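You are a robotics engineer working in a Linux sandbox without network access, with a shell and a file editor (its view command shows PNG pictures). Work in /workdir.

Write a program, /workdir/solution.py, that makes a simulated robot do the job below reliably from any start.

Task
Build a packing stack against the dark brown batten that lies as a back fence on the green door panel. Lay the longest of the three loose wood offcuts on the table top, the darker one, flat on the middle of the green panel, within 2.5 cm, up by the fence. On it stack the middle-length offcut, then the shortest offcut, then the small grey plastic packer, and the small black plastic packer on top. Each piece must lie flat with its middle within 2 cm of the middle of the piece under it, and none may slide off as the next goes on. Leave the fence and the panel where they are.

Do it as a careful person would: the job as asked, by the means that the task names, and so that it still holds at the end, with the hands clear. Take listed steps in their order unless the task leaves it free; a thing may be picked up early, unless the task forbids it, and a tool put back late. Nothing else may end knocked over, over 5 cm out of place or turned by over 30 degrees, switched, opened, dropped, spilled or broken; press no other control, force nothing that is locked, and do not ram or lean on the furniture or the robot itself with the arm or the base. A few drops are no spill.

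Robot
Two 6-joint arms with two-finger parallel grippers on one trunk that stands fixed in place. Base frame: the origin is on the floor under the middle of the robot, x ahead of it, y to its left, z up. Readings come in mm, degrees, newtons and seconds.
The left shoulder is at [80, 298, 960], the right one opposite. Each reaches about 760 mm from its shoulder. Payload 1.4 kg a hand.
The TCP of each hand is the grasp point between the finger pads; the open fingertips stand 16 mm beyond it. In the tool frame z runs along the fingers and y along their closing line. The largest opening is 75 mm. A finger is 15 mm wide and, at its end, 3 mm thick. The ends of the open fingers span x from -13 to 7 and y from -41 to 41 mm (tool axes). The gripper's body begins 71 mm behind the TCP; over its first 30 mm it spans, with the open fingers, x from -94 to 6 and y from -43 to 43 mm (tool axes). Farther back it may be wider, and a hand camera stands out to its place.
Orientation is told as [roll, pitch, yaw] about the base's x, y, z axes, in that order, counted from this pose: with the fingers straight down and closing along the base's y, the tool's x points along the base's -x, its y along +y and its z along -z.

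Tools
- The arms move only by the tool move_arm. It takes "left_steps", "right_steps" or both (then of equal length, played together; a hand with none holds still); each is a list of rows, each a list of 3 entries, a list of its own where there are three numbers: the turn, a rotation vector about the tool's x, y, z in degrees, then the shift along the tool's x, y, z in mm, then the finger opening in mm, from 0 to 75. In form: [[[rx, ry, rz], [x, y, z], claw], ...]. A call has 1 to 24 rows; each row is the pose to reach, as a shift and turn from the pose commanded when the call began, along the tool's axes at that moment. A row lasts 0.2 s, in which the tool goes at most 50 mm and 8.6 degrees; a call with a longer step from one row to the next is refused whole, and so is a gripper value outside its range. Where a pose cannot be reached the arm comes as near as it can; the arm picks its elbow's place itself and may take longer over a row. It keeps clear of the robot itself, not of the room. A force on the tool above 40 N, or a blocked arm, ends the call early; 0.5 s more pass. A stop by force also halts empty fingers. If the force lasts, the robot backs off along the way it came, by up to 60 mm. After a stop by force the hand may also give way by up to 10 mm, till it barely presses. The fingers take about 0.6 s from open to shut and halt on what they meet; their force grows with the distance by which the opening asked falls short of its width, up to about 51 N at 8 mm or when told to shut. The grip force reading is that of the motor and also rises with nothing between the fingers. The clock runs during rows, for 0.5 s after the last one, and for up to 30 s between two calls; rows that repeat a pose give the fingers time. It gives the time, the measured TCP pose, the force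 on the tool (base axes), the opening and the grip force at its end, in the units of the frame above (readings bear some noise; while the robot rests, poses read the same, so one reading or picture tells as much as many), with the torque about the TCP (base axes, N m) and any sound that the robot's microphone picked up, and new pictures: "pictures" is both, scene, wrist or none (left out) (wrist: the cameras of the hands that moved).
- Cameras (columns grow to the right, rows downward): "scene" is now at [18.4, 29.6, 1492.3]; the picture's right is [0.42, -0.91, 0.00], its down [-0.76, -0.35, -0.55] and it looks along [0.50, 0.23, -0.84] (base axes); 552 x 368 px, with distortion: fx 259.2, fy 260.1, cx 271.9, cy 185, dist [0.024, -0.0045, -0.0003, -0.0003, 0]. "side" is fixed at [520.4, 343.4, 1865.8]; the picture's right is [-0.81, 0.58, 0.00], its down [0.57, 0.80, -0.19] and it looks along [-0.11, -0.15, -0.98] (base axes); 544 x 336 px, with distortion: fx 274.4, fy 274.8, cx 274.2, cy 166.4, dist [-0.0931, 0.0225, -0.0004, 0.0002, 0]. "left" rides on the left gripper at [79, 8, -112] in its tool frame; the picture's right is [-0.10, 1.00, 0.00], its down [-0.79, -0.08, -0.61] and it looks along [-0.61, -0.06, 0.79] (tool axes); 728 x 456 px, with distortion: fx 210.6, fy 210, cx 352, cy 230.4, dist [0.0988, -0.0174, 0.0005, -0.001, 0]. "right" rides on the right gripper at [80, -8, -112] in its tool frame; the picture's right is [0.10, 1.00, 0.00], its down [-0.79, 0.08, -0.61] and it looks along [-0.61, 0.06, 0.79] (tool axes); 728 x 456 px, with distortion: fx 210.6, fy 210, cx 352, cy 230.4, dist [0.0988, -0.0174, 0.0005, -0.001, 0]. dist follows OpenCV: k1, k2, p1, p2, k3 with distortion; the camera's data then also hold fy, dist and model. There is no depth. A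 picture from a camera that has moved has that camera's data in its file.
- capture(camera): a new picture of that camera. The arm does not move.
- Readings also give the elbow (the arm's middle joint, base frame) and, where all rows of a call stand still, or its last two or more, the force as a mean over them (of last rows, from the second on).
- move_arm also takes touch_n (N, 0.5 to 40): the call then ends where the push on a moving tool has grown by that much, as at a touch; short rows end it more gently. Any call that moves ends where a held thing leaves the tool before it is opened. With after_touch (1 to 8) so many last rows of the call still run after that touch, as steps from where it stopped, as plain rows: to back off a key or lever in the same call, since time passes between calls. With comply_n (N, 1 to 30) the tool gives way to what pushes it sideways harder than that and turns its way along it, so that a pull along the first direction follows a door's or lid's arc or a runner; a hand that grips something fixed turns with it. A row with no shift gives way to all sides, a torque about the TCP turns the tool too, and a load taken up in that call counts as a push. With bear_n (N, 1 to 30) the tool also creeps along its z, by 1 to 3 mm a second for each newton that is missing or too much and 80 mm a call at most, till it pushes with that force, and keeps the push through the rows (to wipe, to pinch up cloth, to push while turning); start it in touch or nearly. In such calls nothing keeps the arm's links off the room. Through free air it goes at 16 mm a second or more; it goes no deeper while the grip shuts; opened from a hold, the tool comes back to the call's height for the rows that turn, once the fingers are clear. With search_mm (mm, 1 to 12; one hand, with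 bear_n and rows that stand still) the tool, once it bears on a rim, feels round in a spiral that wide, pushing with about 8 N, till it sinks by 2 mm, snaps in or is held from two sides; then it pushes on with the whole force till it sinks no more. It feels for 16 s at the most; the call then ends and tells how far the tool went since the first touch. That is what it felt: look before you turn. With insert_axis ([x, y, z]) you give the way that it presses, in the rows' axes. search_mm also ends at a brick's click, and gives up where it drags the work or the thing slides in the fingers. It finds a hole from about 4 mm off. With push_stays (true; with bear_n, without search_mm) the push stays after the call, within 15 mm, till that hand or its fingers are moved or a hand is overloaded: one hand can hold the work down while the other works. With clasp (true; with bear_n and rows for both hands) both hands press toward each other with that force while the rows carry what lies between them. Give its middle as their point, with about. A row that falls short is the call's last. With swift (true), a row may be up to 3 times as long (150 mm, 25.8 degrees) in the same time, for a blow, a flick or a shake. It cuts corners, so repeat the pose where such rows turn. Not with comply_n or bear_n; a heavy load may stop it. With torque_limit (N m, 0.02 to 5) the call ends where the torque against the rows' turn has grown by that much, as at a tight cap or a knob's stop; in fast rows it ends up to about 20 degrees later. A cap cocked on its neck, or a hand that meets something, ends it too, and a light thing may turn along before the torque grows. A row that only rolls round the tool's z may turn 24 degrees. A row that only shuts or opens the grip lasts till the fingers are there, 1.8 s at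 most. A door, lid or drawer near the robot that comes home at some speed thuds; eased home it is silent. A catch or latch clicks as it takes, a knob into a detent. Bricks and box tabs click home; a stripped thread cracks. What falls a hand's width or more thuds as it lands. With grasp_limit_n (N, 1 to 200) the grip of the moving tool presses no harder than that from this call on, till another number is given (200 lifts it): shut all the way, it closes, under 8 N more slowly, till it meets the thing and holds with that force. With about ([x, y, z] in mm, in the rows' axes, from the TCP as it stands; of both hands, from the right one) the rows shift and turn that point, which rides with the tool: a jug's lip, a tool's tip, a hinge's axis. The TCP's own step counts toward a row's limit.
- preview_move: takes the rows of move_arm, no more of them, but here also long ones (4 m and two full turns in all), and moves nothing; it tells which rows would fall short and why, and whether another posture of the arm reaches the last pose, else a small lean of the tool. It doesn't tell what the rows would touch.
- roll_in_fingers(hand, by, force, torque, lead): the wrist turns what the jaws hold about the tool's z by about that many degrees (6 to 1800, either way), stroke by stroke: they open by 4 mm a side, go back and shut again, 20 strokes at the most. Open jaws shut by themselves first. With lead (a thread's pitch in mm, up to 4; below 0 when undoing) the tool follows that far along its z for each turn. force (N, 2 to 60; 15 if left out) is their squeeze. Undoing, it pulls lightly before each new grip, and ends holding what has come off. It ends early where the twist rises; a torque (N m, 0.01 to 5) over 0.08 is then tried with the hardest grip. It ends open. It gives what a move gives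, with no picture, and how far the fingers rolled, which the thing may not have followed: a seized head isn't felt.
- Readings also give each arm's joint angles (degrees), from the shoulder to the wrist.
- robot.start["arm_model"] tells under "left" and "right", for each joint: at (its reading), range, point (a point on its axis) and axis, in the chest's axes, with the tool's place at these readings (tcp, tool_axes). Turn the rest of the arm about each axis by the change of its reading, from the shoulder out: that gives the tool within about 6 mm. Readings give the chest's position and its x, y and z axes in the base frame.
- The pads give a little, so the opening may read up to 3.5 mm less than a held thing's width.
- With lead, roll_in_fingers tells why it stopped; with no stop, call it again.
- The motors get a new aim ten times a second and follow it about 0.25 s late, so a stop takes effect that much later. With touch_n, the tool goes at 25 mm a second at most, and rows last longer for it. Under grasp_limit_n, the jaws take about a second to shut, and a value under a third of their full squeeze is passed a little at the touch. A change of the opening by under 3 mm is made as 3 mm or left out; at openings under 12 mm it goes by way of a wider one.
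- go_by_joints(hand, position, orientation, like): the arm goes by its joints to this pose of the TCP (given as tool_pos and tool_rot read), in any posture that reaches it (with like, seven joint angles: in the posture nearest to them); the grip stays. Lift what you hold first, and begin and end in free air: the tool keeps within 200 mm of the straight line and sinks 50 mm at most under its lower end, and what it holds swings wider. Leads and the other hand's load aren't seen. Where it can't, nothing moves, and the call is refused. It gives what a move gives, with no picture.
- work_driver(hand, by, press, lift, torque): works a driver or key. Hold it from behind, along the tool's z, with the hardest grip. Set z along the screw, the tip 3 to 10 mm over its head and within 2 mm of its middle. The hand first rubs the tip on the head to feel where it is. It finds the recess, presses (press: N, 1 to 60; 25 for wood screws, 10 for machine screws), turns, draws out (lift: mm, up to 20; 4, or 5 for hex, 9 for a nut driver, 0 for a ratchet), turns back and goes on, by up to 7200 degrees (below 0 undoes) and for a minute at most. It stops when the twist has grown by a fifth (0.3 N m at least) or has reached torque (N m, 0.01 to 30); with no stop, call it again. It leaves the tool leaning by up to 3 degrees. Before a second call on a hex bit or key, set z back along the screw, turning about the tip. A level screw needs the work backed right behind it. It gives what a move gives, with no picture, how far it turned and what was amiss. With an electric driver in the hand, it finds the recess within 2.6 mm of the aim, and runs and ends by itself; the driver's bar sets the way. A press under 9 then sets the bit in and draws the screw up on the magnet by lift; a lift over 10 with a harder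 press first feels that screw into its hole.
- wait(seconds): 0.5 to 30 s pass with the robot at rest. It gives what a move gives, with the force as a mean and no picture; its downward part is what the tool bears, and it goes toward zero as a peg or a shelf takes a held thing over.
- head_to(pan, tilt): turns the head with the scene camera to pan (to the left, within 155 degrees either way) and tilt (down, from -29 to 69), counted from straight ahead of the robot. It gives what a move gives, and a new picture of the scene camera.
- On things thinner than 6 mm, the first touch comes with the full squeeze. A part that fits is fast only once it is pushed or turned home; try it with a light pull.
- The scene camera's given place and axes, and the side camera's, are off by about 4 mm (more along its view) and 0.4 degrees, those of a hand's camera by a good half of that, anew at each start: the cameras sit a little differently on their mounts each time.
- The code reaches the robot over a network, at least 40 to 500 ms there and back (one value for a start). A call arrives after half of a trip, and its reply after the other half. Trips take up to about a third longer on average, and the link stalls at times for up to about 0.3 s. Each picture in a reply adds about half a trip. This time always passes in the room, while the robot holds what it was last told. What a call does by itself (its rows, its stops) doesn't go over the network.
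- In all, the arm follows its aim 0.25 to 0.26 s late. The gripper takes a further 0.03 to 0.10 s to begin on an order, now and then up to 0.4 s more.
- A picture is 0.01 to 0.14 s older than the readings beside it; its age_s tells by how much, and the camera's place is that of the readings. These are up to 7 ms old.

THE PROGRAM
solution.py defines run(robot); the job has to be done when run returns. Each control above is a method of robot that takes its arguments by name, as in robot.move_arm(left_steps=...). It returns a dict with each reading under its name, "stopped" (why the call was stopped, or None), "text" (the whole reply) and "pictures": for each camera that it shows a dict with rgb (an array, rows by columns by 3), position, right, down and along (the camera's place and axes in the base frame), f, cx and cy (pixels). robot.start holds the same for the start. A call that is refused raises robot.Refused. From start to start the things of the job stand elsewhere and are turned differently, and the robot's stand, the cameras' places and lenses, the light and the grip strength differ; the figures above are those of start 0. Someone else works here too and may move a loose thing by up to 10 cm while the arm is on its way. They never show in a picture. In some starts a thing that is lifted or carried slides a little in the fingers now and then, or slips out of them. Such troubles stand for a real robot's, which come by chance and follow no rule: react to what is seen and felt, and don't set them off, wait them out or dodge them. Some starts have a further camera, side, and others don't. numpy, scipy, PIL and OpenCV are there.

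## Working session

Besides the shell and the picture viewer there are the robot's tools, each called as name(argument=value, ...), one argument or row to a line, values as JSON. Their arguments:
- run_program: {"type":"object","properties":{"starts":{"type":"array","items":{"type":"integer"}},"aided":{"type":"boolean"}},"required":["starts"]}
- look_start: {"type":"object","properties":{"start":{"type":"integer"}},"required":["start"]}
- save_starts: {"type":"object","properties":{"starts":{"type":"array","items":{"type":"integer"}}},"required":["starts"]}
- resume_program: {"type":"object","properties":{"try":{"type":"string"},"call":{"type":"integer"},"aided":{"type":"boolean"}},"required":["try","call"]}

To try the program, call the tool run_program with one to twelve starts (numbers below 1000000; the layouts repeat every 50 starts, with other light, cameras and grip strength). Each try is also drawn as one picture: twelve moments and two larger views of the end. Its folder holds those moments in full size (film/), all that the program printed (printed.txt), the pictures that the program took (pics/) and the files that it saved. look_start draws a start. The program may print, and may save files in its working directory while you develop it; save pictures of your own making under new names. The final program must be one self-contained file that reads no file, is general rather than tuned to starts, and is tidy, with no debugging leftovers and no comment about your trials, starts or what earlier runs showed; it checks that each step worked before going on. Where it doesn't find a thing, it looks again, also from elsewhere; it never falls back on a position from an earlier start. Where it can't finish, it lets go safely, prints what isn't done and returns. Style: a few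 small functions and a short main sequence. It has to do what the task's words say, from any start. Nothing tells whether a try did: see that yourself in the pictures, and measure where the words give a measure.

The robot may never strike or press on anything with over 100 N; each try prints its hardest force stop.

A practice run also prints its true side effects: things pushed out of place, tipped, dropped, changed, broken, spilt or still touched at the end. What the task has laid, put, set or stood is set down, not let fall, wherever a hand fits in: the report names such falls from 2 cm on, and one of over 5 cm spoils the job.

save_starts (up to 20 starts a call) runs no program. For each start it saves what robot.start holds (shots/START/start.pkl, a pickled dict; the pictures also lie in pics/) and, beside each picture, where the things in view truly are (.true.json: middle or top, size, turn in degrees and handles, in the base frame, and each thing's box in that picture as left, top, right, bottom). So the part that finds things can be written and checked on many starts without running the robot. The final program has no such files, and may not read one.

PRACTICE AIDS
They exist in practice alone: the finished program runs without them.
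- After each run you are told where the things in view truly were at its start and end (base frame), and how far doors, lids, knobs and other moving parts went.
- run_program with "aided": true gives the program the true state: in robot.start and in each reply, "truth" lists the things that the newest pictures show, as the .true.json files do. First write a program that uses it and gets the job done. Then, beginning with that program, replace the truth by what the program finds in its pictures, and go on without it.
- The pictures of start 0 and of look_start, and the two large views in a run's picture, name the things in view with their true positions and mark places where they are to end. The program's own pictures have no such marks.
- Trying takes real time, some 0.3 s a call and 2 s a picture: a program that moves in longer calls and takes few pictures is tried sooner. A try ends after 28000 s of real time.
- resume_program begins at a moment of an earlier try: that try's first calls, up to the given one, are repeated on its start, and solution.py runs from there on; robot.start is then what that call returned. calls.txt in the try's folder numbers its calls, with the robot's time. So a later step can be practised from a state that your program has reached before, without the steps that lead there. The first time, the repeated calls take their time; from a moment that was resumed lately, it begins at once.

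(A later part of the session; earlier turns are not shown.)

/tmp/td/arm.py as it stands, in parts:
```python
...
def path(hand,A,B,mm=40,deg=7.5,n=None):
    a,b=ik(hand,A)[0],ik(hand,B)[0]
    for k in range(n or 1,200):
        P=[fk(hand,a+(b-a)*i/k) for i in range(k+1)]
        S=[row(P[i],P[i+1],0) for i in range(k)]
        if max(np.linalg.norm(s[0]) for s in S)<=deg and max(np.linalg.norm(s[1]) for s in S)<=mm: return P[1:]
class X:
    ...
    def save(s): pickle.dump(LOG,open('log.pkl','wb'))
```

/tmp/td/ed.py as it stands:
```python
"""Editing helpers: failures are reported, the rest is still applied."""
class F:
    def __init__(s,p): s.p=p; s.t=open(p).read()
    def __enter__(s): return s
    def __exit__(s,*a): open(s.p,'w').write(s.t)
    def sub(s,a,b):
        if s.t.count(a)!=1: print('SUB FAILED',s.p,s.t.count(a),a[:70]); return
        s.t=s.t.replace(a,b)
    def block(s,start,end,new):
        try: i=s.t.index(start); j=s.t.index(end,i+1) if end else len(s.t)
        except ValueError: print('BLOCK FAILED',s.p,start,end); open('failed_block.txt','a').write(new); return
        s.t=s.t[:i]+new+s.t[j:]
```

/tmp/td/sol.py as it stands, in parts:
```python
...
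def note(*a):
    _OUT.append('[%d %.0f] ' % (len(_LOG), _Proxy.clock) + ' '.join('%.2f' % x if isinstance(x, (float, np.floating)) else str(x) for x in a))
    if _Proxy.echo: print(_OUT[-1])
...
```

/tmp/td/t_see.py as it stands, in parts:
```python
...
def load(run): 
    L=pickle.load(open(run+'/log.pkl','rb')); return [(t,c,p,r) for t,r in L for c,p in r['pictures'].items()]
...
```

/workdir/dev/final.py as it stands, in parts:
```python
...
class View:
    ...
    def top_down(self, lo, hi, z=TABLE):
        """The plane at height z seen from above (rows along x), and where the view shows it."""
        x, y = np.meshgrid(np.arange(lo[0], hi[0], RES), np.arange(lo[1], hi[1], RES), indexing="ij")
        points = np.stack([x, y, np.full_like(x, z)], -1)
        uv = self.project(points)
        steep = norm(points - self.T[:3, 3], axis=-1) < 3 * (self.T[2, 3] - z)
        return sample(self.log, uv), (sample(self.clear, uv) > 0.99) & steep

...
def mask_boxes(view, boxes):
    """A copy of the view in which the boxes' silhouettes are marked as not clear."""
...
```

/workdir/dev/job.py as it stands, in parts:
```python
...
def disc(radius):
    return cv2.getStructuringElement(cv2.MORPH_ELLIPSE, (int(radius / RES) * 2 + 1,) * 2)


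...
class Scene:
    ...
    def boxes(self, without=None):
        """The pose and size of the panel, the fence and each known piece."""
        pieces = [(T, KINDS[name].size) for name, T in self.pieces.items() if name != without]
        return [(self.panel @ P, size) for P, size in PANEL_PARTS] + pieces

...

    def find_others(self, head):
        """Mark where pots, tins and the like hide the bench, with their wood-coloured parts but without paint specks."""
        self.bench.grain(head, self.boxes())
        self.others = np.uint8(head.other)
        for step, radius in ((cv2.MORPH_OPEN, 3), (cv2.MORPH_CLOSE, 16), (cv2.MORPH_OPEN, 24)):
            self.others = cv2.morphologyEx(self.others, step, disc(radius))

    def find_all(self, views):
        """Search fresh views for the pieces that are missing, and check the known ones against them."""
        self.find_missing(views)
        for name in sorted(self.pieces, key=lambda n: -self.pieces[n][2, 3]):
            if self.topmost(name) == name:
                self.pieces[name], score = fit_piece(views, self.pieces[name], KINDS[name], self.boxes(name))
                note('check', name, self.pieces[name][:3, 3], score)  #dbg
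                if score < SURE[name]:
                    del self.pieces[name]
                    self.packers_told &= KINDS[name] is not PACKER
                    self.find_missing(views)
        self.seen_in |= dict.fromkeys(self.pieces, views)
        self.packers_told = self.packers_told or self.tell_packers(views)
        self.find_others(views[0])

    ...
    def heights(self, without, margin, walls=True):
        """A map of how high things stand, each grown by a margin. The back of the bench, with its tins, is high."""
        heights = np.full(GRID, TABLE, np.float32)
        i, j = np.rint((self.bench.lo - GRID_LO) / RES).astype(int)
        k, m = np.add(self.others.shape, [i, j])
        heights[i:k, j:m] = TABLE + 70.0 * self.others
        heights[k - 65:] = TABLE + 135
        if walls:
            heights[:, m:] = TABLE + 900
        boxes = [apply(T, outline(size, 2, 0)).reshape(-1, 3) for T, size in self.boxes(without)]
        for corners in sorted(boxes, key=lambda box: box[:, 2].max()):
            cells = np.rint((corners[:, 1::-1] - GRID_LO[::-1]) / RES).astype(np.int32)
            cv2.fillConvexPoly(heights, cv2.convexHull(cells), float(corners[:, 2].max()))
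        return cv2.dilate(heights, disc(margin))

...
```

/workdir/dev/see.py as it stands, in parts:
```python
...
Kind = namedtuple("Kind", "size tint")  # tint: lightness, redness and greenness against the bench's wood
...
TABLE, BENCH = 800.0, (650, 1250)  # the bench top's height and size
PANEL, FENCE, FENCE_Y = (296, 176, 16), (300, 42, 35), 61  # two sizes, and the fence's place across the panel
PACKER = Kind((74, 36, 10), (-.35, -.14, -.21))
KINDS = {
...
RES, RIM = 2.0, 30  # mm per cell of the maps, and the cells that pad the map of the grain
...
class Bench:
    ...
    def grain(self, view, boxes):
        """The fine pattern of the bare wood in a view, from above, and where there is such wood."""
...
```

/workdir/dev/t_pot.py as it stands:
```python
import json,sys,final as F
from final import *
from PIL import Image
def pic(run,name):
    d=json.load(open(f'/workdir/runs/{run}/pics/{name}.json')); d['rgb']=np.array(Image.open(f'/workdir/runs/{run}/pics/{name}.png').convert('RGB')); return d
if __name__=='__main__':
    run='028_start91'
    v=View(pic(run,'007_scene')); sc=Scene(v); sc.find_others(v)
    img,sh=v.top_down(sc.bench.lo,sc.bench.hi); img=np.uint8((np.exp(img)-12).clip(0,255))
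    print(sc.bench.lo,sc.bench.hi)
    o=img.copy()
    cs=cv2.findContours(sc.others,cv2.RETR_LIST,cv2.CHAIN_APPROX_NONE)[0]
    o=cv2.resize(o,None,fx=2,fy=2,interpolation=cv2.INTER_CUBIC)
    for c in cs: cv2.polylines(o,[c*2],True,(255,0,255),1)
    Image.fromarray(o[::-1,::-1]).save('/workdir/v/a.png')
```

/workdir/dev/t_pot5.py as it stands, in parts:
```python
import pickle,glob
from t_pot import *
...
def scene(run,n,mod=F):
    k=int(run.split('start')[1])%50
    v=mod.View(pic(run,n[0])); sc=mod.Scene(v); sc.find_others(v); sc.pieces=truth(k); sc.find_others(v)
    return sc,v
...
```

View /workdir/v/a.png

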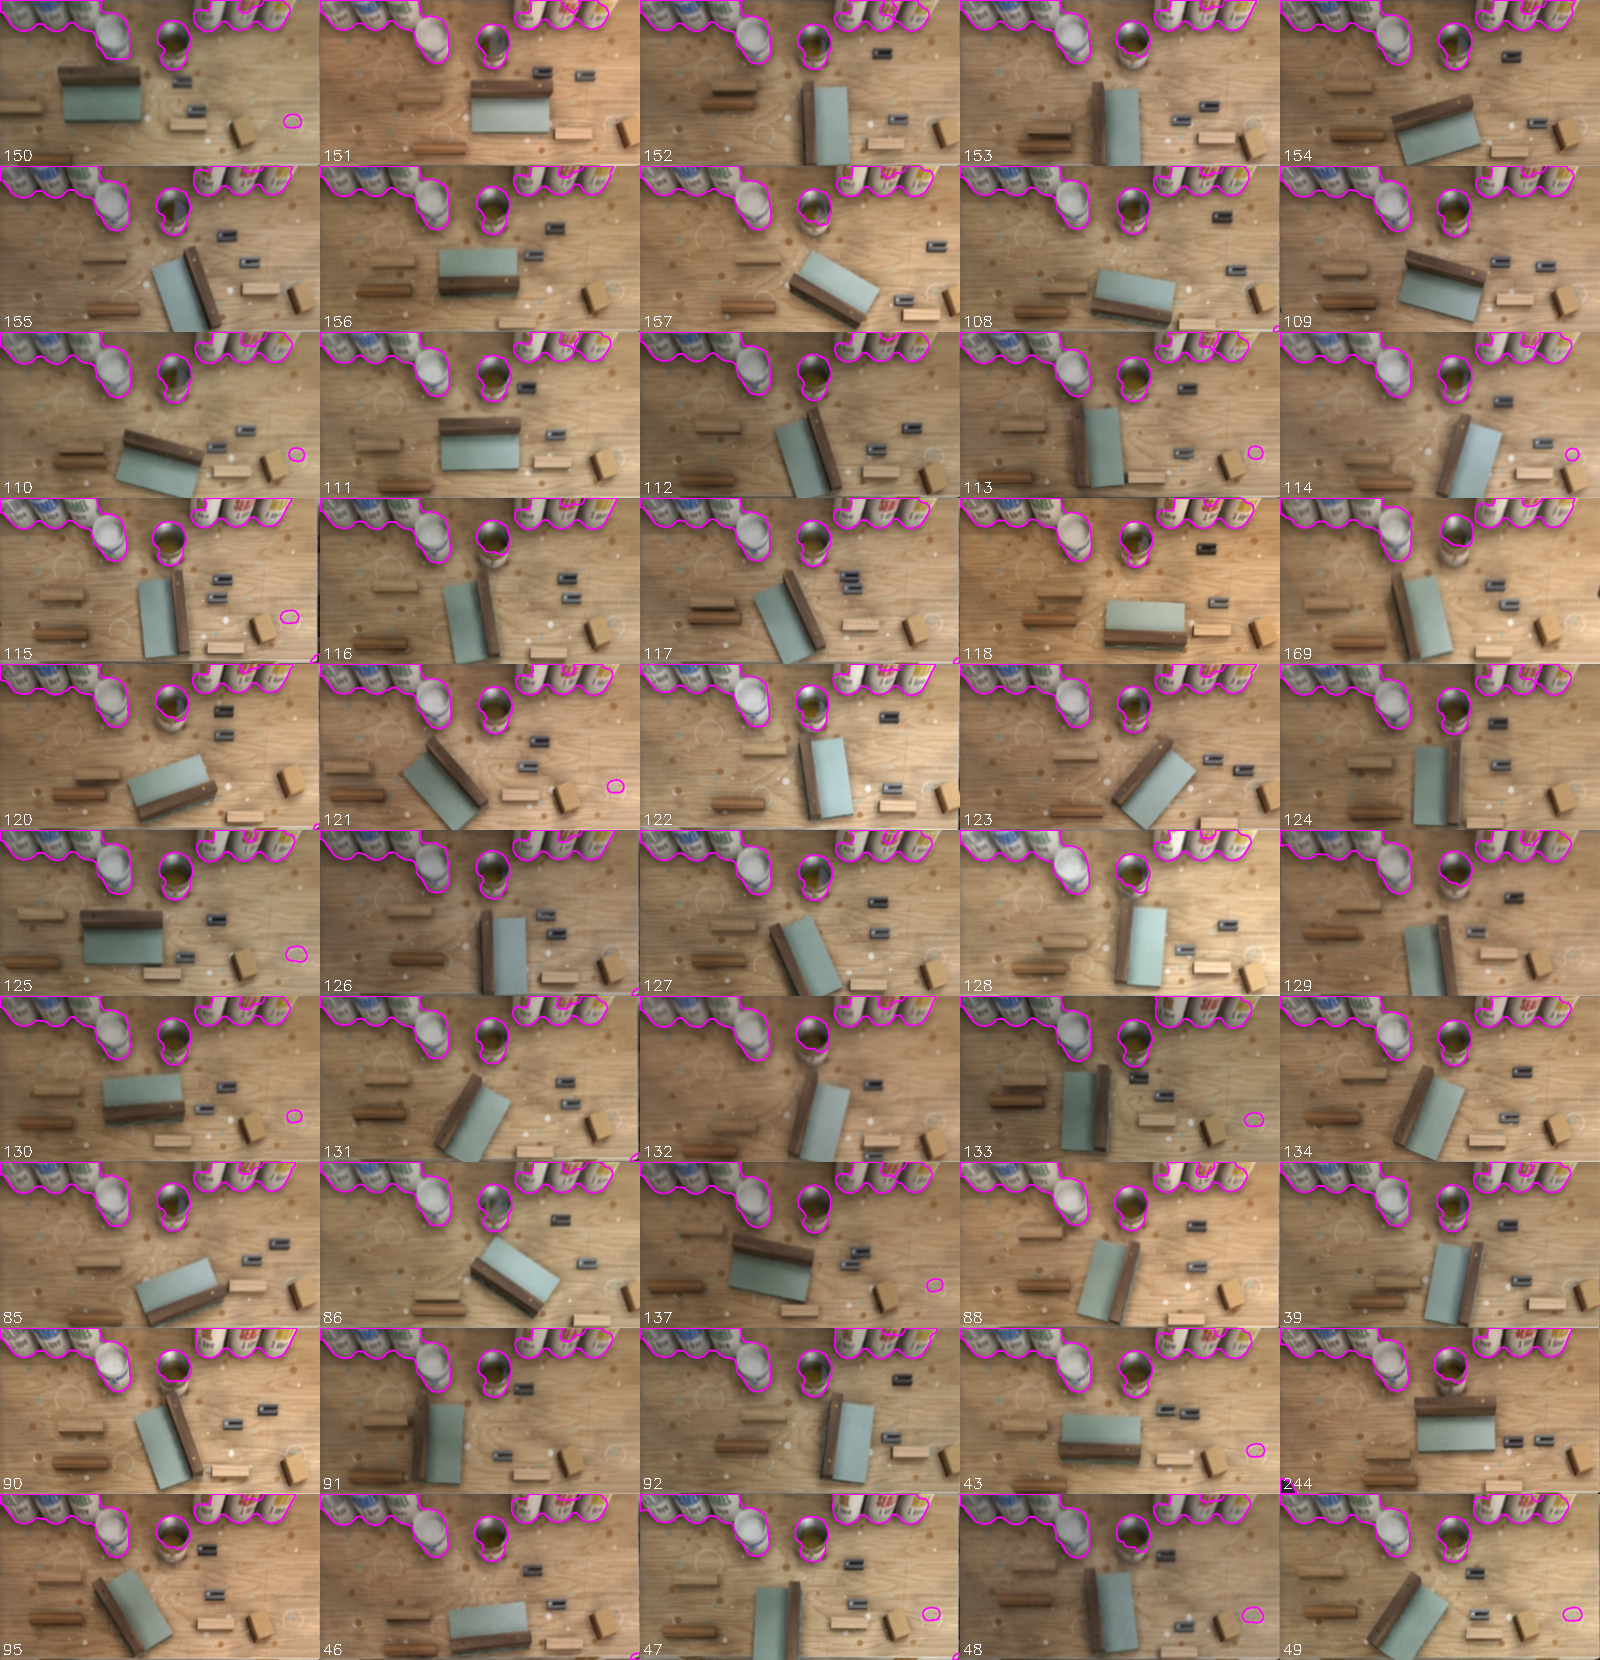

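```bash
cd /workdir/dev; export OMP_NUM_THREADS=1 OPENBLAS_NUM_THREADS=1; cat > e.py <<'E'
from ed import F
with F('job.py') as s:
    s.block('    def find_others(self, head):','    def find_all(','''    def find_others(self, head):
        """Mark where pots, tins and the like stand. A pot's side may look like wood, so its rim tells its foot."""
        self.bench.grain(head, self.boxes())
        self.others = cv2.morphologyEx(np.uint8(head.other), cv2.MORPH_OPEN, disc(22))
        width = cv2.distanceTransform(cv2.morphologyEx(np.uint8(head.other), cv2.MORPH_CLOSE, disc(8)), cv2.DIST_L2, 5)
        eye, scale = (head.T[:2, 3] - self.bench.lo) / RES, 1 - POT / (head.T[2, 3] - TABLE)
        for rim in np.argwhere((width > 45 / RES) & (width == cv2.dilate(width, disc(60)))):
            i, j = np.rint(eye + scale * (rim - eye)).astype(int).tolist()
            cv2.circle(self.others, (j, i), round(scale * width[tuple(rim)]), 1, -1)
            note('pot', self.bench.lo + RES * np.array([i, j]) - self.bench.hi, RES * scale * width[tuple(rim)])  #dbg

''')
    s.sub('TABLE + 70.0 * self.others','TABLE + POT * self.others')
with F('see.py') as s:
    s.sub('''PACKER = Kind(''','''POT = 70.0  # the height of the open pots
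PACKER = Kind(''')
E
python3 e.py; sh fin.sh; cat see.py move.py job.py tail.py > sol.py
cat > t_pot6.py <<'E'
import sol
from t_pot5 import *
np.set_printoptions(precision=0,suppress=True)
R=pickle.load(open('pots.pkl','rb'))
P=[]
for run,n,*_ in R:
    out=[]
    sol.note=lambda *a:None
    sc,v=scene(run,n,sol)
    sol.note=lambda *a:out.append(np.r_[a[1],a[2]])
    sc.find_others(v)
    print(run,[o for o in out if o[0]<-130] if len([o for o in out if o[0]<-130])!=2 else '', end=' ')
    P+=out
P=np.array(P); P=P[P[:,0]<-130]
for m in (P[:,1]<-560,P[:,1]>=-560):
    print('\n',m.sum(),np.percentile(P[m],[0,5,50,95,100],axis=0))
E
time python3 t_pot6.py; python3 t_pot5.py
```

```text
021_start100 [array([-232., -684.,   54.]), array([-230., -466.,   61.]), array([-228., -466.,   61.]), array([-226., -466.,   61.]), array([-224., -466.,   61.]), array([ -148., -1044.,    51.])] 021_start101 [array([-230., -682.,   55.]), array([-212., -464.,   60.]), array([ -148., -1028.,    47.])] 021_start102 [array([-230., -680.,   54.]), array([-212., -460.,   60.]), array([ -146., -1026.,    49.])] 021_start103 [array([-230., -682.,   52.]), array([-216., -464.,   60.]), array([ -150., -1032.,    50.])] 021_start104 [array([-228., -676.,   53.]), array([-226., -674.,   53.]), array([-208., -460.,   58.]), array([ -144., -1018.,    47.])] 021_start105 [array([-234., -684.,   55.]), array([-232., -682.,   55.]), array([-220., -464.,   60.]), array([ -152., -1028.,    51.]), array([ -150., -1030.,    51.])] 021_start106 [array([-228., -682.,   53.]), array([-220., -464.,   58.]), array([-218., -464.,   58.]), array([ -150., -1024.,    41.])] 021_start107 [array([-230., -678.,   53.]), array([-216., -458.,   60.]), array([ -144., -1024.,    50.])] 021_start108 [array([-228., -676.,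   54.]), array([-228., -674.,   54.]), array([-226., -672.,   54.]), array([-212., -458.,   59.]), array([ -146., -1016.,    49.])] 021_start109 [array([-234., -682.,   55.]), array([-222., -464.,   60.]), array([ -150., -1038.,    50.]), array([ -150., -1036.,    50.])] 021_start110 [array([-232., -680.,   54.]), array([-222., -462.,   61.]), array([ -150., -1030.,    49.])] 021_start111 [array([-228., -674.,   54.]), array([-216., -456.,   60.]), array([ -144., -1024.,    47.])] 022_start107 [array([-230., -676.,   53.]), array([-228., -674.,   53.]), array([-226., -672.,   53.]), array([-216., -456.,   60.]), array([ -146., -1022.,    50.]), array([ -144., -1020.,    50.])] 022_start112 [array([-228., -676.,   54.]), array([-212., -462.,   59.]), array([ -144., -1022.,    49.])] 022_start113 [array([-226., -678.,   54.]), array([-226., -676.,   54.]), array([-208., -458.,   60.]), array([ -138., -1020.,    47.])] 022_start114 [array([-234., -682.,   54.]), array([-230., -682.,   54.]), array([-214., -462.,   61.]), array([ -148., -1028.,    48.])] 022_start115 [array([-224., -664.,   54.]), array([-210., -450.,   59.]), array([ -140., -1012.,    47.]), array([ -140., -1010.,    47.])] 022_start116 [array([-234., -680.,   54.]), array([-214., -460.,   59.]), array([ -152., -1030.,    51.]), array([ -152., -1028.,    51.])] 022_start117 [array([-216., -460.,   59.]), array([-214., -460.,   59.]), array([ -148., -1018.,    49.])] 022_start118 [array([-234., -686.,   54.]), array([-216., -468.,   58.]), array([ -148., -1034.,    50.])] 022_start119 [array([-214., -462.,   60.]), array([ -164., -1032.,    51.]), array([-138., -870.,   50.])] 022_start120 [array([-230., -672.,   52.]), array([-228., -670.,   52.]), array([-226., -670.,   52.]), array([-218., -456.,   59.]),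 array([-216., -456.,   59.]), array([ -142., -1014.,    50.])] 022_start121 [array([-232., -682.,   54.]), array([-216., -464.,   60.]), array([ -148., -1028.,    50.])] 022_start122 [array([-230., -674.,   53.]), array([-210., -460.,   59.]), array([-206., -458.,   59.]), array([ -152., -1022.,    52.])] 023_start119 [array([-224., -466.,   59.]), array([-220., -464.,   59.]), array([-218., -464.,   59.]), array([-214., -462.,   59.]), array([ -162., -1032.,    51.]), array([-138., -870.,   49.])] 023_start120 [array([-228., -670.,   52.]), array([-216., -456.,   58.]), array([-214., -456.,   58.]), array([ -142., -1014.,    50.]), array([ -140., -1016.,    50.])] 023_start122 [array([-230., -678.,   52.]), array([-216., -462.,   59.]), array([ -150., -1022.,    52.])] 023_start123 [array([-230., -680.,   54.]), array([-214., -460.,   59.]), array([-212., -460.,   59.]), array([ -144., -1026.,    49.])] 023_start124  023_start125 [array([-232., -684.,   55.]), array([-218., -464.,   60.]), array([ -148., -1034.,    51.]), array([ -148., -1032.,    51.])] 023_start126 [array([-226., -672.,   52.]), array([-208., -456.,   58.]), array([-204., -454.,   58.]), array([-202., -454.,   58.]), array([-200., -452.,   58.]), array([ -146., -1016.,    50.])] 023_start127 [array([-234., -682.,   55.]), array([-214., -464.,   61.]), array([ -148., -1028.,    49.])] 023_start128 [array([-226., -676.,   54.]), array([-208., -456.,   60.]), array([ -144., -1028.,    49.])] 023_start129 [array([-228., -682.,   52.]), array([-216., -466.,   59.]), array([ -154., -1028.,    49.])] 023_start130 [array([-226., -680.,   52.]), array([-224., -678.,   52.]), array([-216., -460.,   59.]), array([ -144., -1026.,    48.])] 023_start131 [array([-224., -670.,   53.]), array([-210., -454.,   59.]),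 array([ -144., -1012.,    48.])] 024_start132 [array([-230., -676.,   53.]), array([-220., -460.,   60.]), array([ -146., -1032.,    51.])] 024_start133 [array([-234., -680.,   55.]), array([-216., -464.,   60.]), array([ -152., -1030.,    49.])] 024_start134 [array([-232., -682.,   54.]), array([-214., -462.,   59.]), array([-212., -462.,   59.]), array([-210., -462.,   59.]), array([-208., -462.,   59.]), array([ -148., -1026.,    47.]), array([ -146., -1024.,    47.])] 024_start150 [array([-228., -676.,   54.]), array([-228., -462.,   60.]), array([-228., -674.,   54.]), array([ -152., -1020.,    51.]), array([ -148., -1022.,    51.])] 024_start151 [array([-226., -672.,   54.]), array([-212., -458.,   59.]), array([-208., -456.,   59.]), array([ -142., -1022.,    47.])] 024_start152 [array([-228., -678.,   53.]), array([-208., -460.,   60.]), array([ -148., -1022.,    47.])] 024_start153 [array([-230., -680.,   54.]), array([-206., -460.,   59.]), array([ -150., -1028.,    51.])] 024_start154 [array([-234., -682.,   54.]), array([-232., -680.,   54.]), array([-214., -462.,   60.]), array([ -146., -1030.,    50.])] 024_start155 [array([-228., -676.,   53.]), array([-214., -454.,   60.]), array([ -136., -1024.,    51.])] 024_start156 [array([-228., -674.,   54.]), array([-218., -458.,   59.]), array([-216., -458.,   59.]), array([-216., -458.,   59.]), array([ -140., -1024.,    50.])] 024_start157 [array([-232., -684.,   55.]), array([-212., -466.,   60.]), array([ -148., -1036.,    49.])] 024_start169 [array([-230., -682.,   51.]), array([-204., -454.,   59.]), array([ -158., -1018.,    50.])] 025_start35 [array([-230., -676.,   52.]), array([-228., -674.,   52.]), array([-208., -456.,   58.]), array([ -146., -1016.,    50.])] 025_start36  025_start37 [array([ -532.,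 -1124.,    42.]), array([-228., -676.,   54.]), array([-210., -456.,   61.]), array([ -146., -1024.,    51.])] 025_start38 [array([-224., -674.,   53.]), array([-204., -456.,   59.]), array([ -142., -1022.,    46.]), array([ -140., -1022.,    46.]), array([ -140., -1020.,    46.])] 025_start39 [array([-230., -674.,   53.]), array([-228., -672.,   53.]), array([-218., -458.,   59.]), array([ -146., -1020.,    50.])] 025_start40 [array([-232., -678.,   53.]), array([-222., -464.,   59.]), array([ -154., -1032.,    50.])] 025_start41 [array([-236., -686.,   55.]), array([-234., -684.,   55.]), array([-224., -466.,   59.]), array([ -144., -1040.,    50.])] 025_start42 [array([ -676., -1186.,    41.]), array([ -676., -1086.,    42.]), array([-224., -674.,   55.]), array([-218., -458.,   62.]), array([-158., -792.,   47.]), array([ -146., -1014.,    53.])] 025_start43 [array([-228., -680.,   53.]), array([-220., -464.,   59.]), array([-218., -464.,   59.]), array([-216., -464.,   59.]), array([ -150., -1032.,    49.])] 025_start44 [array([-232., -688.,   54.]), array([-228., -472.,   59.]), array([ -156., -1046.,    51.])] 025_start45 [array([-228., -674.,   52.]), array([-222., -458.,   59.]), array([ -146., -1020.,    48.])] 025_start46 [array([-226., -672.,   52.]), array([-224., -670.,   52.]), array([-222., -668.,   52.]), array([-214., -456.,   59.]), array([ -136., -1018.,    50.])] 027_start144 [array([-684.,  -76.,   47.]), array([-222., -470.,   59.]), array([ -140., -1034.,    56.])] 027_start194 [array([-686.,  -74.,   52.]), array([-230., -674.,   55.]), array([-230., -462.,   59.])] 027_start37 [array([ -512., -1094.,    44.]), array([-228., -676.,   55.]), array([-212., -456.,   61.]), array([ -146., -1024.,    51.])] 027_start44  027_start87 [array([-232., -686.,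   55.]), array([-220., -466.,   61.]), array([ -146., -1036.,    50.]), array([ -142., -1038.,    50.])] 027_start94 [array([-232., -682.,   54.]), array([-214., -464.,   59.]), array([-210., -462.,   59.]), array([ -144., -1040.,    55.])] 028_start137 [array([-232., -676.,   54.]), array([-224., -462.,   60.]), array([ -148., -1030.,    50.])] 028_start244 [array([-686.,  -74.,   52.]), array([-210., -458.,   57.]), array([-206., -456.,   57.]), array([-204., -456.,   57.]), array([-202., -454.,   57.])] 028_start47 [array([-226., -674.,   55.]), array([-212., -460.,   59.]), array([-210., -460.,   59.]), array([ -146., -1018.,    49.])] 028_start48 [array([-222., -670.,   53.]), array([-212., -456.,   61.]), array([ -146., -1020.,    49.])] 028_start49 [array([-228., -676.,   52.]), array([-216., -460.,   59.]), array([ -146., -1020.,    48.])] 028_start85 [array([-232., -676.,   53.]), array([-230., -674.,   53.]), array([-228., -672.,   53.]), array([-216., -458.,   59.]), array([-214., -458.,   59.]), array([-212., -456.,   59.]), array([ -146., -1022.,    51.]), array([ -142., -1024.,    51.])] 028_start86 [array([-228., -682.,   52.]), array([-212., -460.,   61.]), array([ -148., -1028.,    51.])] 028_start88 [array([-226., -670.,   54.]), array([-212., -456.,   59.]), array([ -146., -1020.,    46.])] 028_start90  028_start91 [array([-230., -680.,   53.]), array([-228., -676.,   53.]), array([-216., -462.,   60.]), array([ -144., -1030.,    50.])] 028_start92 [array([-226., -678.,   53.]), array([-214., -462.,   60.]), array([ -148., -1024.,    50.])] 028_start95 [array([-228., -670.,   53.]), array([-220., -458.,   57.]), array([ -146., -1020.,    50.]), array([ -136., -1026.,    50.])] 
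 186 [[ -676. -1186.    41.]
 [ -234. -1038.    47.]
 [ -223.  -870.    52.]
 [ -140.  -670.    55.]
 [ -136.  -664.    56.]]

 112 [[-686. -472.   47.]
 [-228. -466.   57.]
 [-214. -460.   59.]
 [-204. -454.   61.]
 [-200.  -74.   62.]]
023_start120 ['long offcut', 'middle offcut', 'short offcut', 'grey packer', 'black packer']
real	0m37.699s
user	0m36.207s
sys	0m2.353s
```

View /workdir/v/a.png

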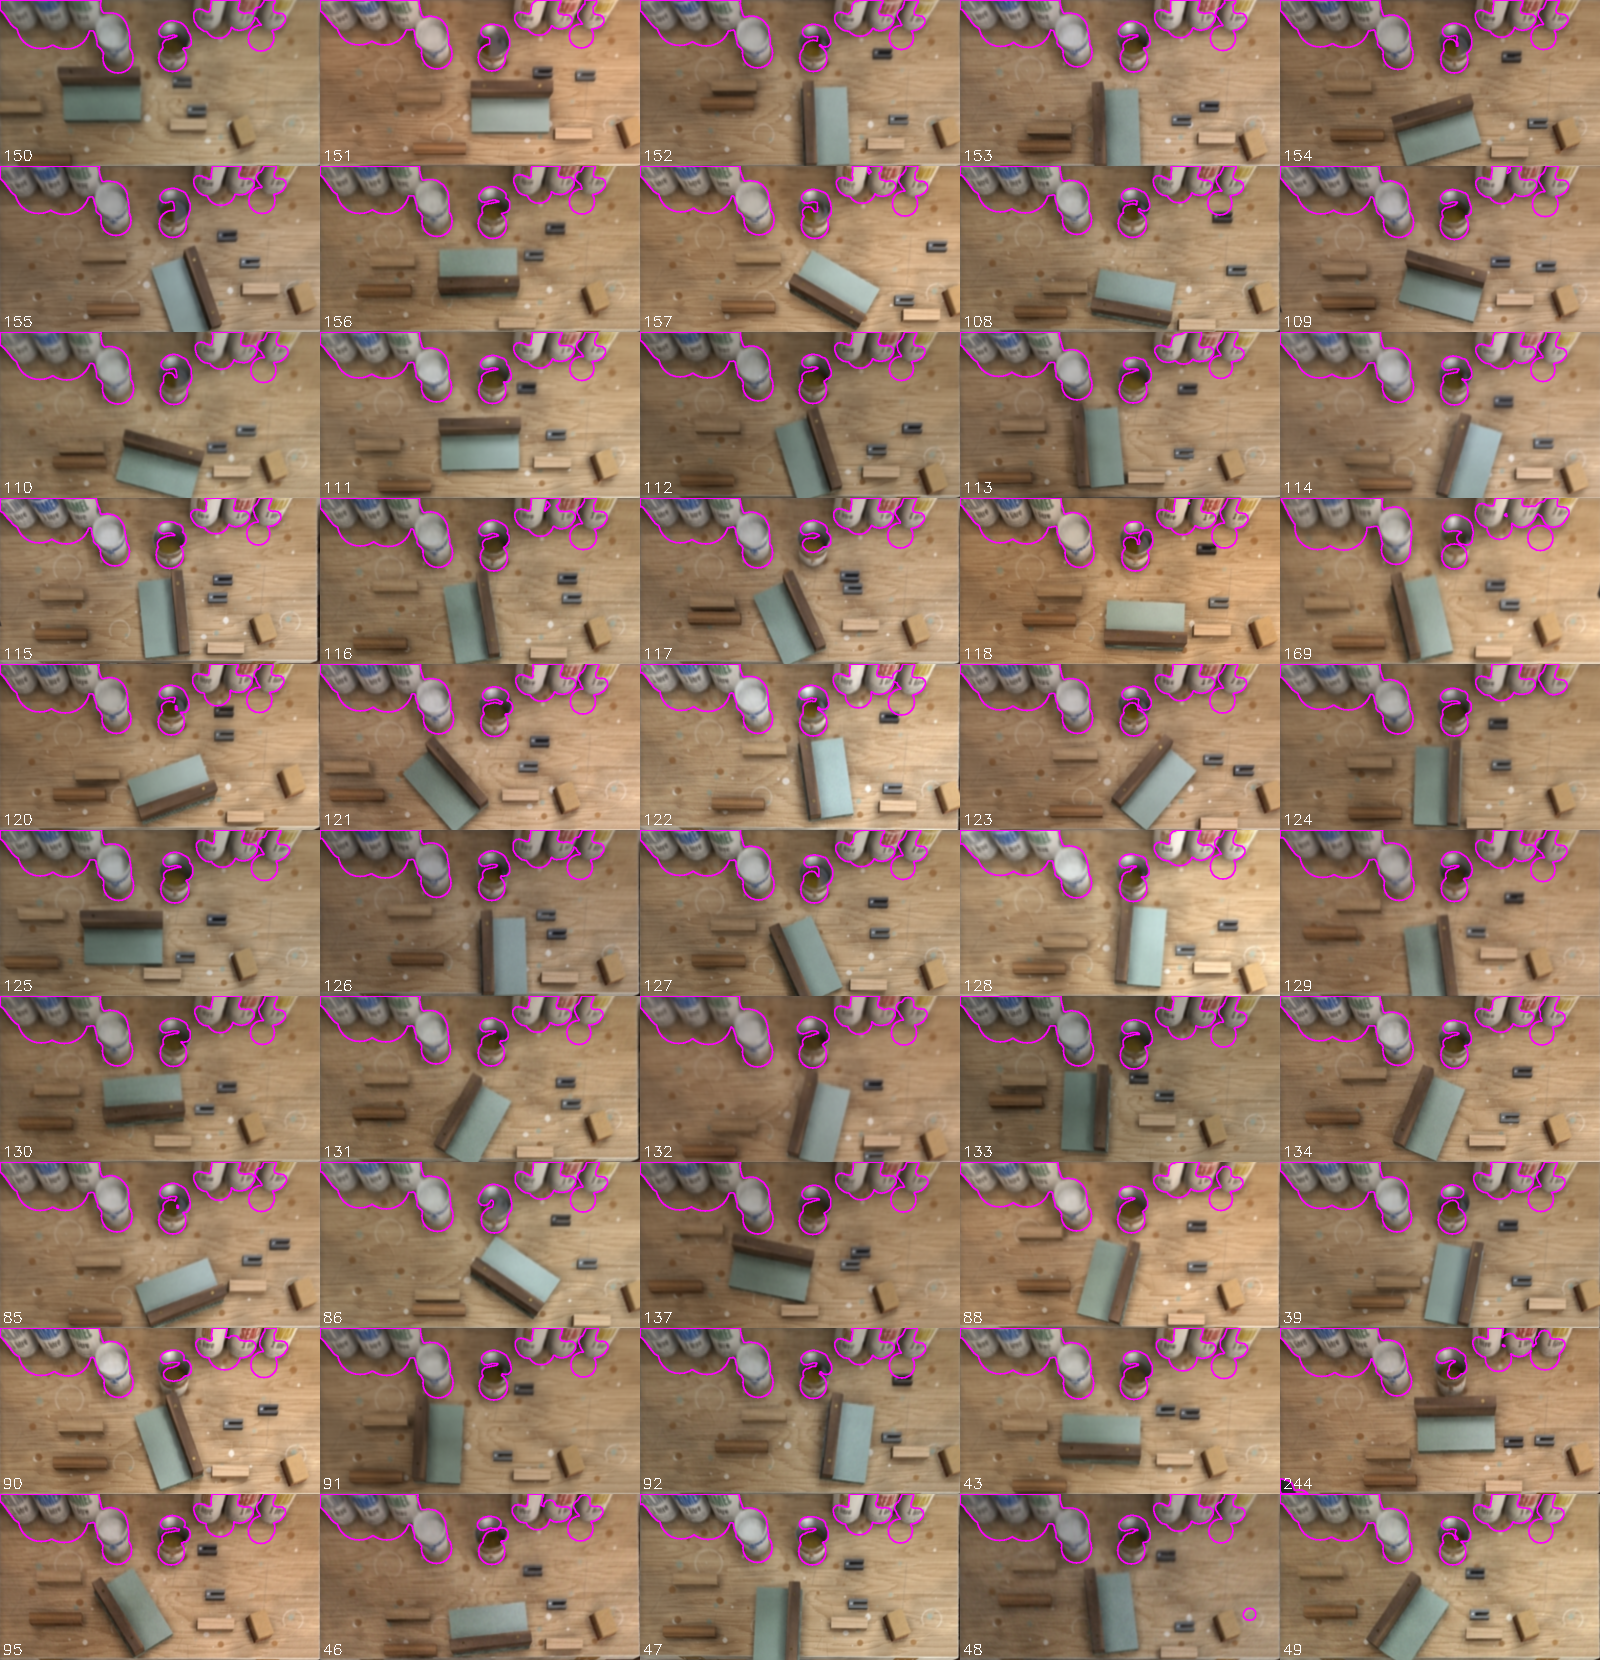

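```bash
cd /workdir/dev; export OMP_NUM_THREADS=1 OPENBLAS_NUM_THREADS=1; cat > t_pot7.py <<'E'
from t_pot5 import *
R=pickle.load(open('pots.pkl','rb')); D=[]
for run,n,*_ in R:
    heads=sorted(os.path.basename(p)[:-4] for p in glob.glob(f'/workdir/runs/{run}/pics/*_scene.png'))[1:2] if 0 else [n[0]]
    sc,v=scene(run,n)
    image,shown=mask_boxes(v,sc.boxes()).top_down(sc.bench.lo,sc.bench.hi)
    warm=cv2.blur(image[...,0]-image[...,2],(3,3))/sc.bench.warmth
    D.append((run,np.float16(warm),np.float16(image.mean(-1)-sc.bench.lightness),shown,v.T[:3,3],sc.bench.lo,sc.bench.hi))
pickle.dump(D,open('potd.pkl','wb'))
E
sed -i 's/^import pickle,glob/import pickle,glob,os/' t_pot5.py; python3 t_pot7.py
cat > t_pot8.py <<'E'
import pickle,itertools
from final import *
D=pickle.load(open('potd.pkl','rb'))
def morph(m,op,r): return cv2.morphologyEx(m,op,disc(r))
def method(d,lo_t,hi_t,dark,cl,op,feet):
    run,warm,light,shown,eye,lo,hi=d
    raw=np.uint8(shown&((warm<lo_t)|(warm>hi_t)|(light<-dark)))
    m=morph(raw,cv2.MORPH_CLOSE,cl)
    o=morph(m,cv2.MORPH_OPEN,op)
    if feet:
        w=cv2.distanceTransform(m,cv2.DIST_L2,5)
        e,s=(eye[:2]-lo)/RES,1-70/(eye[2]-TABLE)
        pk=(w>feet/RES)&(w==cv2.dilate(w,np.ones((61,61))))
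        for rim in np.argwhere(pk[:-70]):
            i,j=np.rint(e+s*(rim-e)).astype(int).tolist(); cv2.circle(o,(j,i),round(s*w[tuple(rim)]),1,-1)
    return o
def score(d,o):
    run,warm,light,shown,eye,lo,hi=d
    x,y=np.indices(o.shape)*RES+(lo-hi)[:,None,None]
    foot=np.hypot(x+226,y+677)<50
    dist=cv2.distanceTransform(np.uint8(o==0),cv2.DIST_L2,5)*RES
    ok=(np.hypot(x+226,y+677)<75)|(np.hypot(x+165,y+682)<85)|(np.hypot(x+205,y+460)<85)|(np.hypot(x+130,y+440)<90)|(x>-135)
    return dist[foot].max(),(o*~ok).sum()*4/100
if __name__=='__main__':
  np.set_printoptions(precision=0,suppress=True)
  for p in [(0.6,9,0.8,2,22,0)]+list(itertools.product((0.6,0.68),(1.3,1.42),(0.5,0.8),(12,16,20),(26,),(48,))):
    S=np.array([score(d,method(d,*p)) for d in D])
    print(p,'gap',np.percentile(S[:,0],[50,90,97,100]),'false cm2',np.percentile(S[:,1],[50,75,90,100]),(S[:,1]>3).sum())
E
time python3 t_pot8.py
```

```text
(0.6, 9, 0.8, 2, 22, 0) gap [ 90. 102. 108. 109.] false cm2 [ 0.  0.  0. 32.] 7
(0.6, 1.3, 0.5, 12, 26, 48) gap [ 2.  6. 60. 82.] false cm2 [ 1.  1. 17. 43.] 14
(0.6, 1.3, 0.5, 16, 26, 48) gap [ 2.  6. 57. 81.] false cm2 [ 1.  2. 19. 50.] 16
(0.6, 1.3, 0.5, 20, 26, 48) gap [ 2.  6. 14. 79.] false cm2 [ 1.  2. 14. 65.] 16
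(0.6, 1.3, 0.8, 12, 26, 48) gap [ 2.  7. 63. 90.] false cm2 [ 0.  0. 10. 42.] 11
(0.6, 1.3, 0.8, 16, 26, 48) gap [ 2.  7. 63. 90.] false cm2 [ 0.  0. 11. 49.] 12
(0.6, 1.3, 0.8, 20, 26, 48) gap [ 2.  7. 63. 87.] false cm2 [ 0.  0. 12. 63.] 15
(0.6, 1.42, 0.5, 12, 26, 48) gap [ 2.  6. 60. 82.] false cm2 [ 1.  1. 17. 43.] 14
(0.6, 1.42, 0.5, 16, 26, 48) gap [ 2.  6. 57. 81.] false cm2 [ 1.  2. 19. 50.] 16
(0.6, 1.42, 0.5, 20, 26, 48) gap [ 2.  6. 14. 79.] false cm2 [ 1.  2. 14. 65.] 16
(0.6, 1.42, 0.8, 12, 26, 48) gap [ 3.  8. 85. 92.] false cm2 [ 0.  0. 10. 42.] 11
(0.6, 1.42, 0.8, 16, 26, 48) gap [ 2.  8. 85. 92.] false cm2 [ 0.  0. 11. 49.] 12
(0.6, 1.42, 0.8, 20, 26, 48) gap [ 2.  7. 84. 92.] false cm2 [ 0.  0. 12. 63.] 15
(0.68, 1.3, 0.5, 12, 26, 48) gap [ 0.  5. 59. 82.] false cm2 [  1.   2.  31. 386.] 17
(0.68, 1.3, 0.5, 16, 26, 48) gap [ 0.  4. 57. 81.] false cm2 [  1.  11.  34. 463.] 27
(0.68, 1.3, 0.5, 20, 26, 48) gap [ 0.  4. 11. 77.] false cm2 [  2.  22.  36. 490.] 34
(0.68, 1.3, 0.8, 12, 26, 48) gap [ 2.  8. 83. 90.] false cm2 [  0.   0.  22. 385.] 16
(0.68, 1.3, 0.8, 16, 26, 48) gap [ 2.  8. 83. 90.] false cm2 [  0.  11.  33. 462.] 25
(0.68, 1.3, 0.8, 20, 26, 48) gap [ 2.  6. 63. 87.] false cm2 [  0.  21.  35. 489.] 34
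(0.68, 1.42, 0.5, 12, 26, 48) gap [ 0.  6. 59. 82.] false cm2 [  1.   2.  31. 386.] 17
(0.68, 1.42, 0.5, 16, 26, 48) gap [ 0.  4. 57. 81.] false cm2 [  1.  14.  34. 451.] 28
(0.68, 1.42, 0.5, 20, 26, 48) gap [ 0.  4. 11. 77.] false cm2 [  2.  22.  36. 478.] 34
(0.68, 1.42, 0.8, 12, 26, 48) gap [ 2.  7. 85. 92.] false cm2 [  0.   0.  22. 385.] 16
(0.68, 1.42, 0.8, 16, 26, 48) gap [ 2.  8. 85. 92.] false cm2 [  0.  11.  33. 450.] 25
(0.68, 1.42, 0.8, 20, 26, 48) gap [ 0.  6. 64. 90.] false cm2 [  0.  21.  35. 477.] 34
real	0m30.984s
user	0m28.354s
sys	0m2.628s
```

```bash
cd /workdir/dev; export OMP_NUM_THREADS=1 OPENBLAS_NUM_THREADS=1; cat > t_pot9.py <<'E'
from t_pot8 import *
from t_pot5 import scene,Image
R={r[0]:r for r in pickle.load(open('pots.pkl','rb'))}
p=(0.6,1.3,0.8,12,26,48); tiles=[]
for d in D:
    o=method(d,*p); g,f=score(d,o)
    if g>12 or f>3:
        print(d[0],round(g),round(f))
        sc,v=scene(d[0],R[d[0]][1]); img,sh=v.top_down(sc.bench.lo,sc.bench.hi); im=np.uint8((np.exp(img)-12).clip(0,255))
        run,warm,light,shown,eye,lo,hi=d
        raw=np.uint8(shown&((warm<.6)|(warm>1.3)|(light<-.8)))
        im[raw>0]=im[raw>0]*0.6+np.array([0,100,100])
        for c in cv2.findContours(o,cv2.RETR_LIST,cv2.CHAIN_APPROX_NONE)[0]: cv2.polylines(im,[c],True,(255,0,255),1)
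        im=cv2.resize(np.ascontiguousarray(im[::-1,::-1]),(500,260),interpolation=cv2.INTER_AREA); cv2.putText(im,d[0],(2,250),0,0.5,(255,255,255),1); tiles.append(im)
while len(tiles)%3: tiles.append(tiles[0]*0)
Image.fromarray(np.vstack([np.hstack(tiles[i:i+3]) for i in range(0,len(tiles),3)])).save('/workdir/v/a.png')
E
python3 t_pot9.py
```

```text
022_start115 12 8
022_start119 86 0
023_start119 86 0
023_start131 8 7
024_start169 90 0
025_start37 0 42
025_start42 0 6
025_start44 10 17
027_start144 2 28
027_start194 2 36
027_start37 0 42
027_start44 9 17
027_start94 6 16
028_start244 2 34
```

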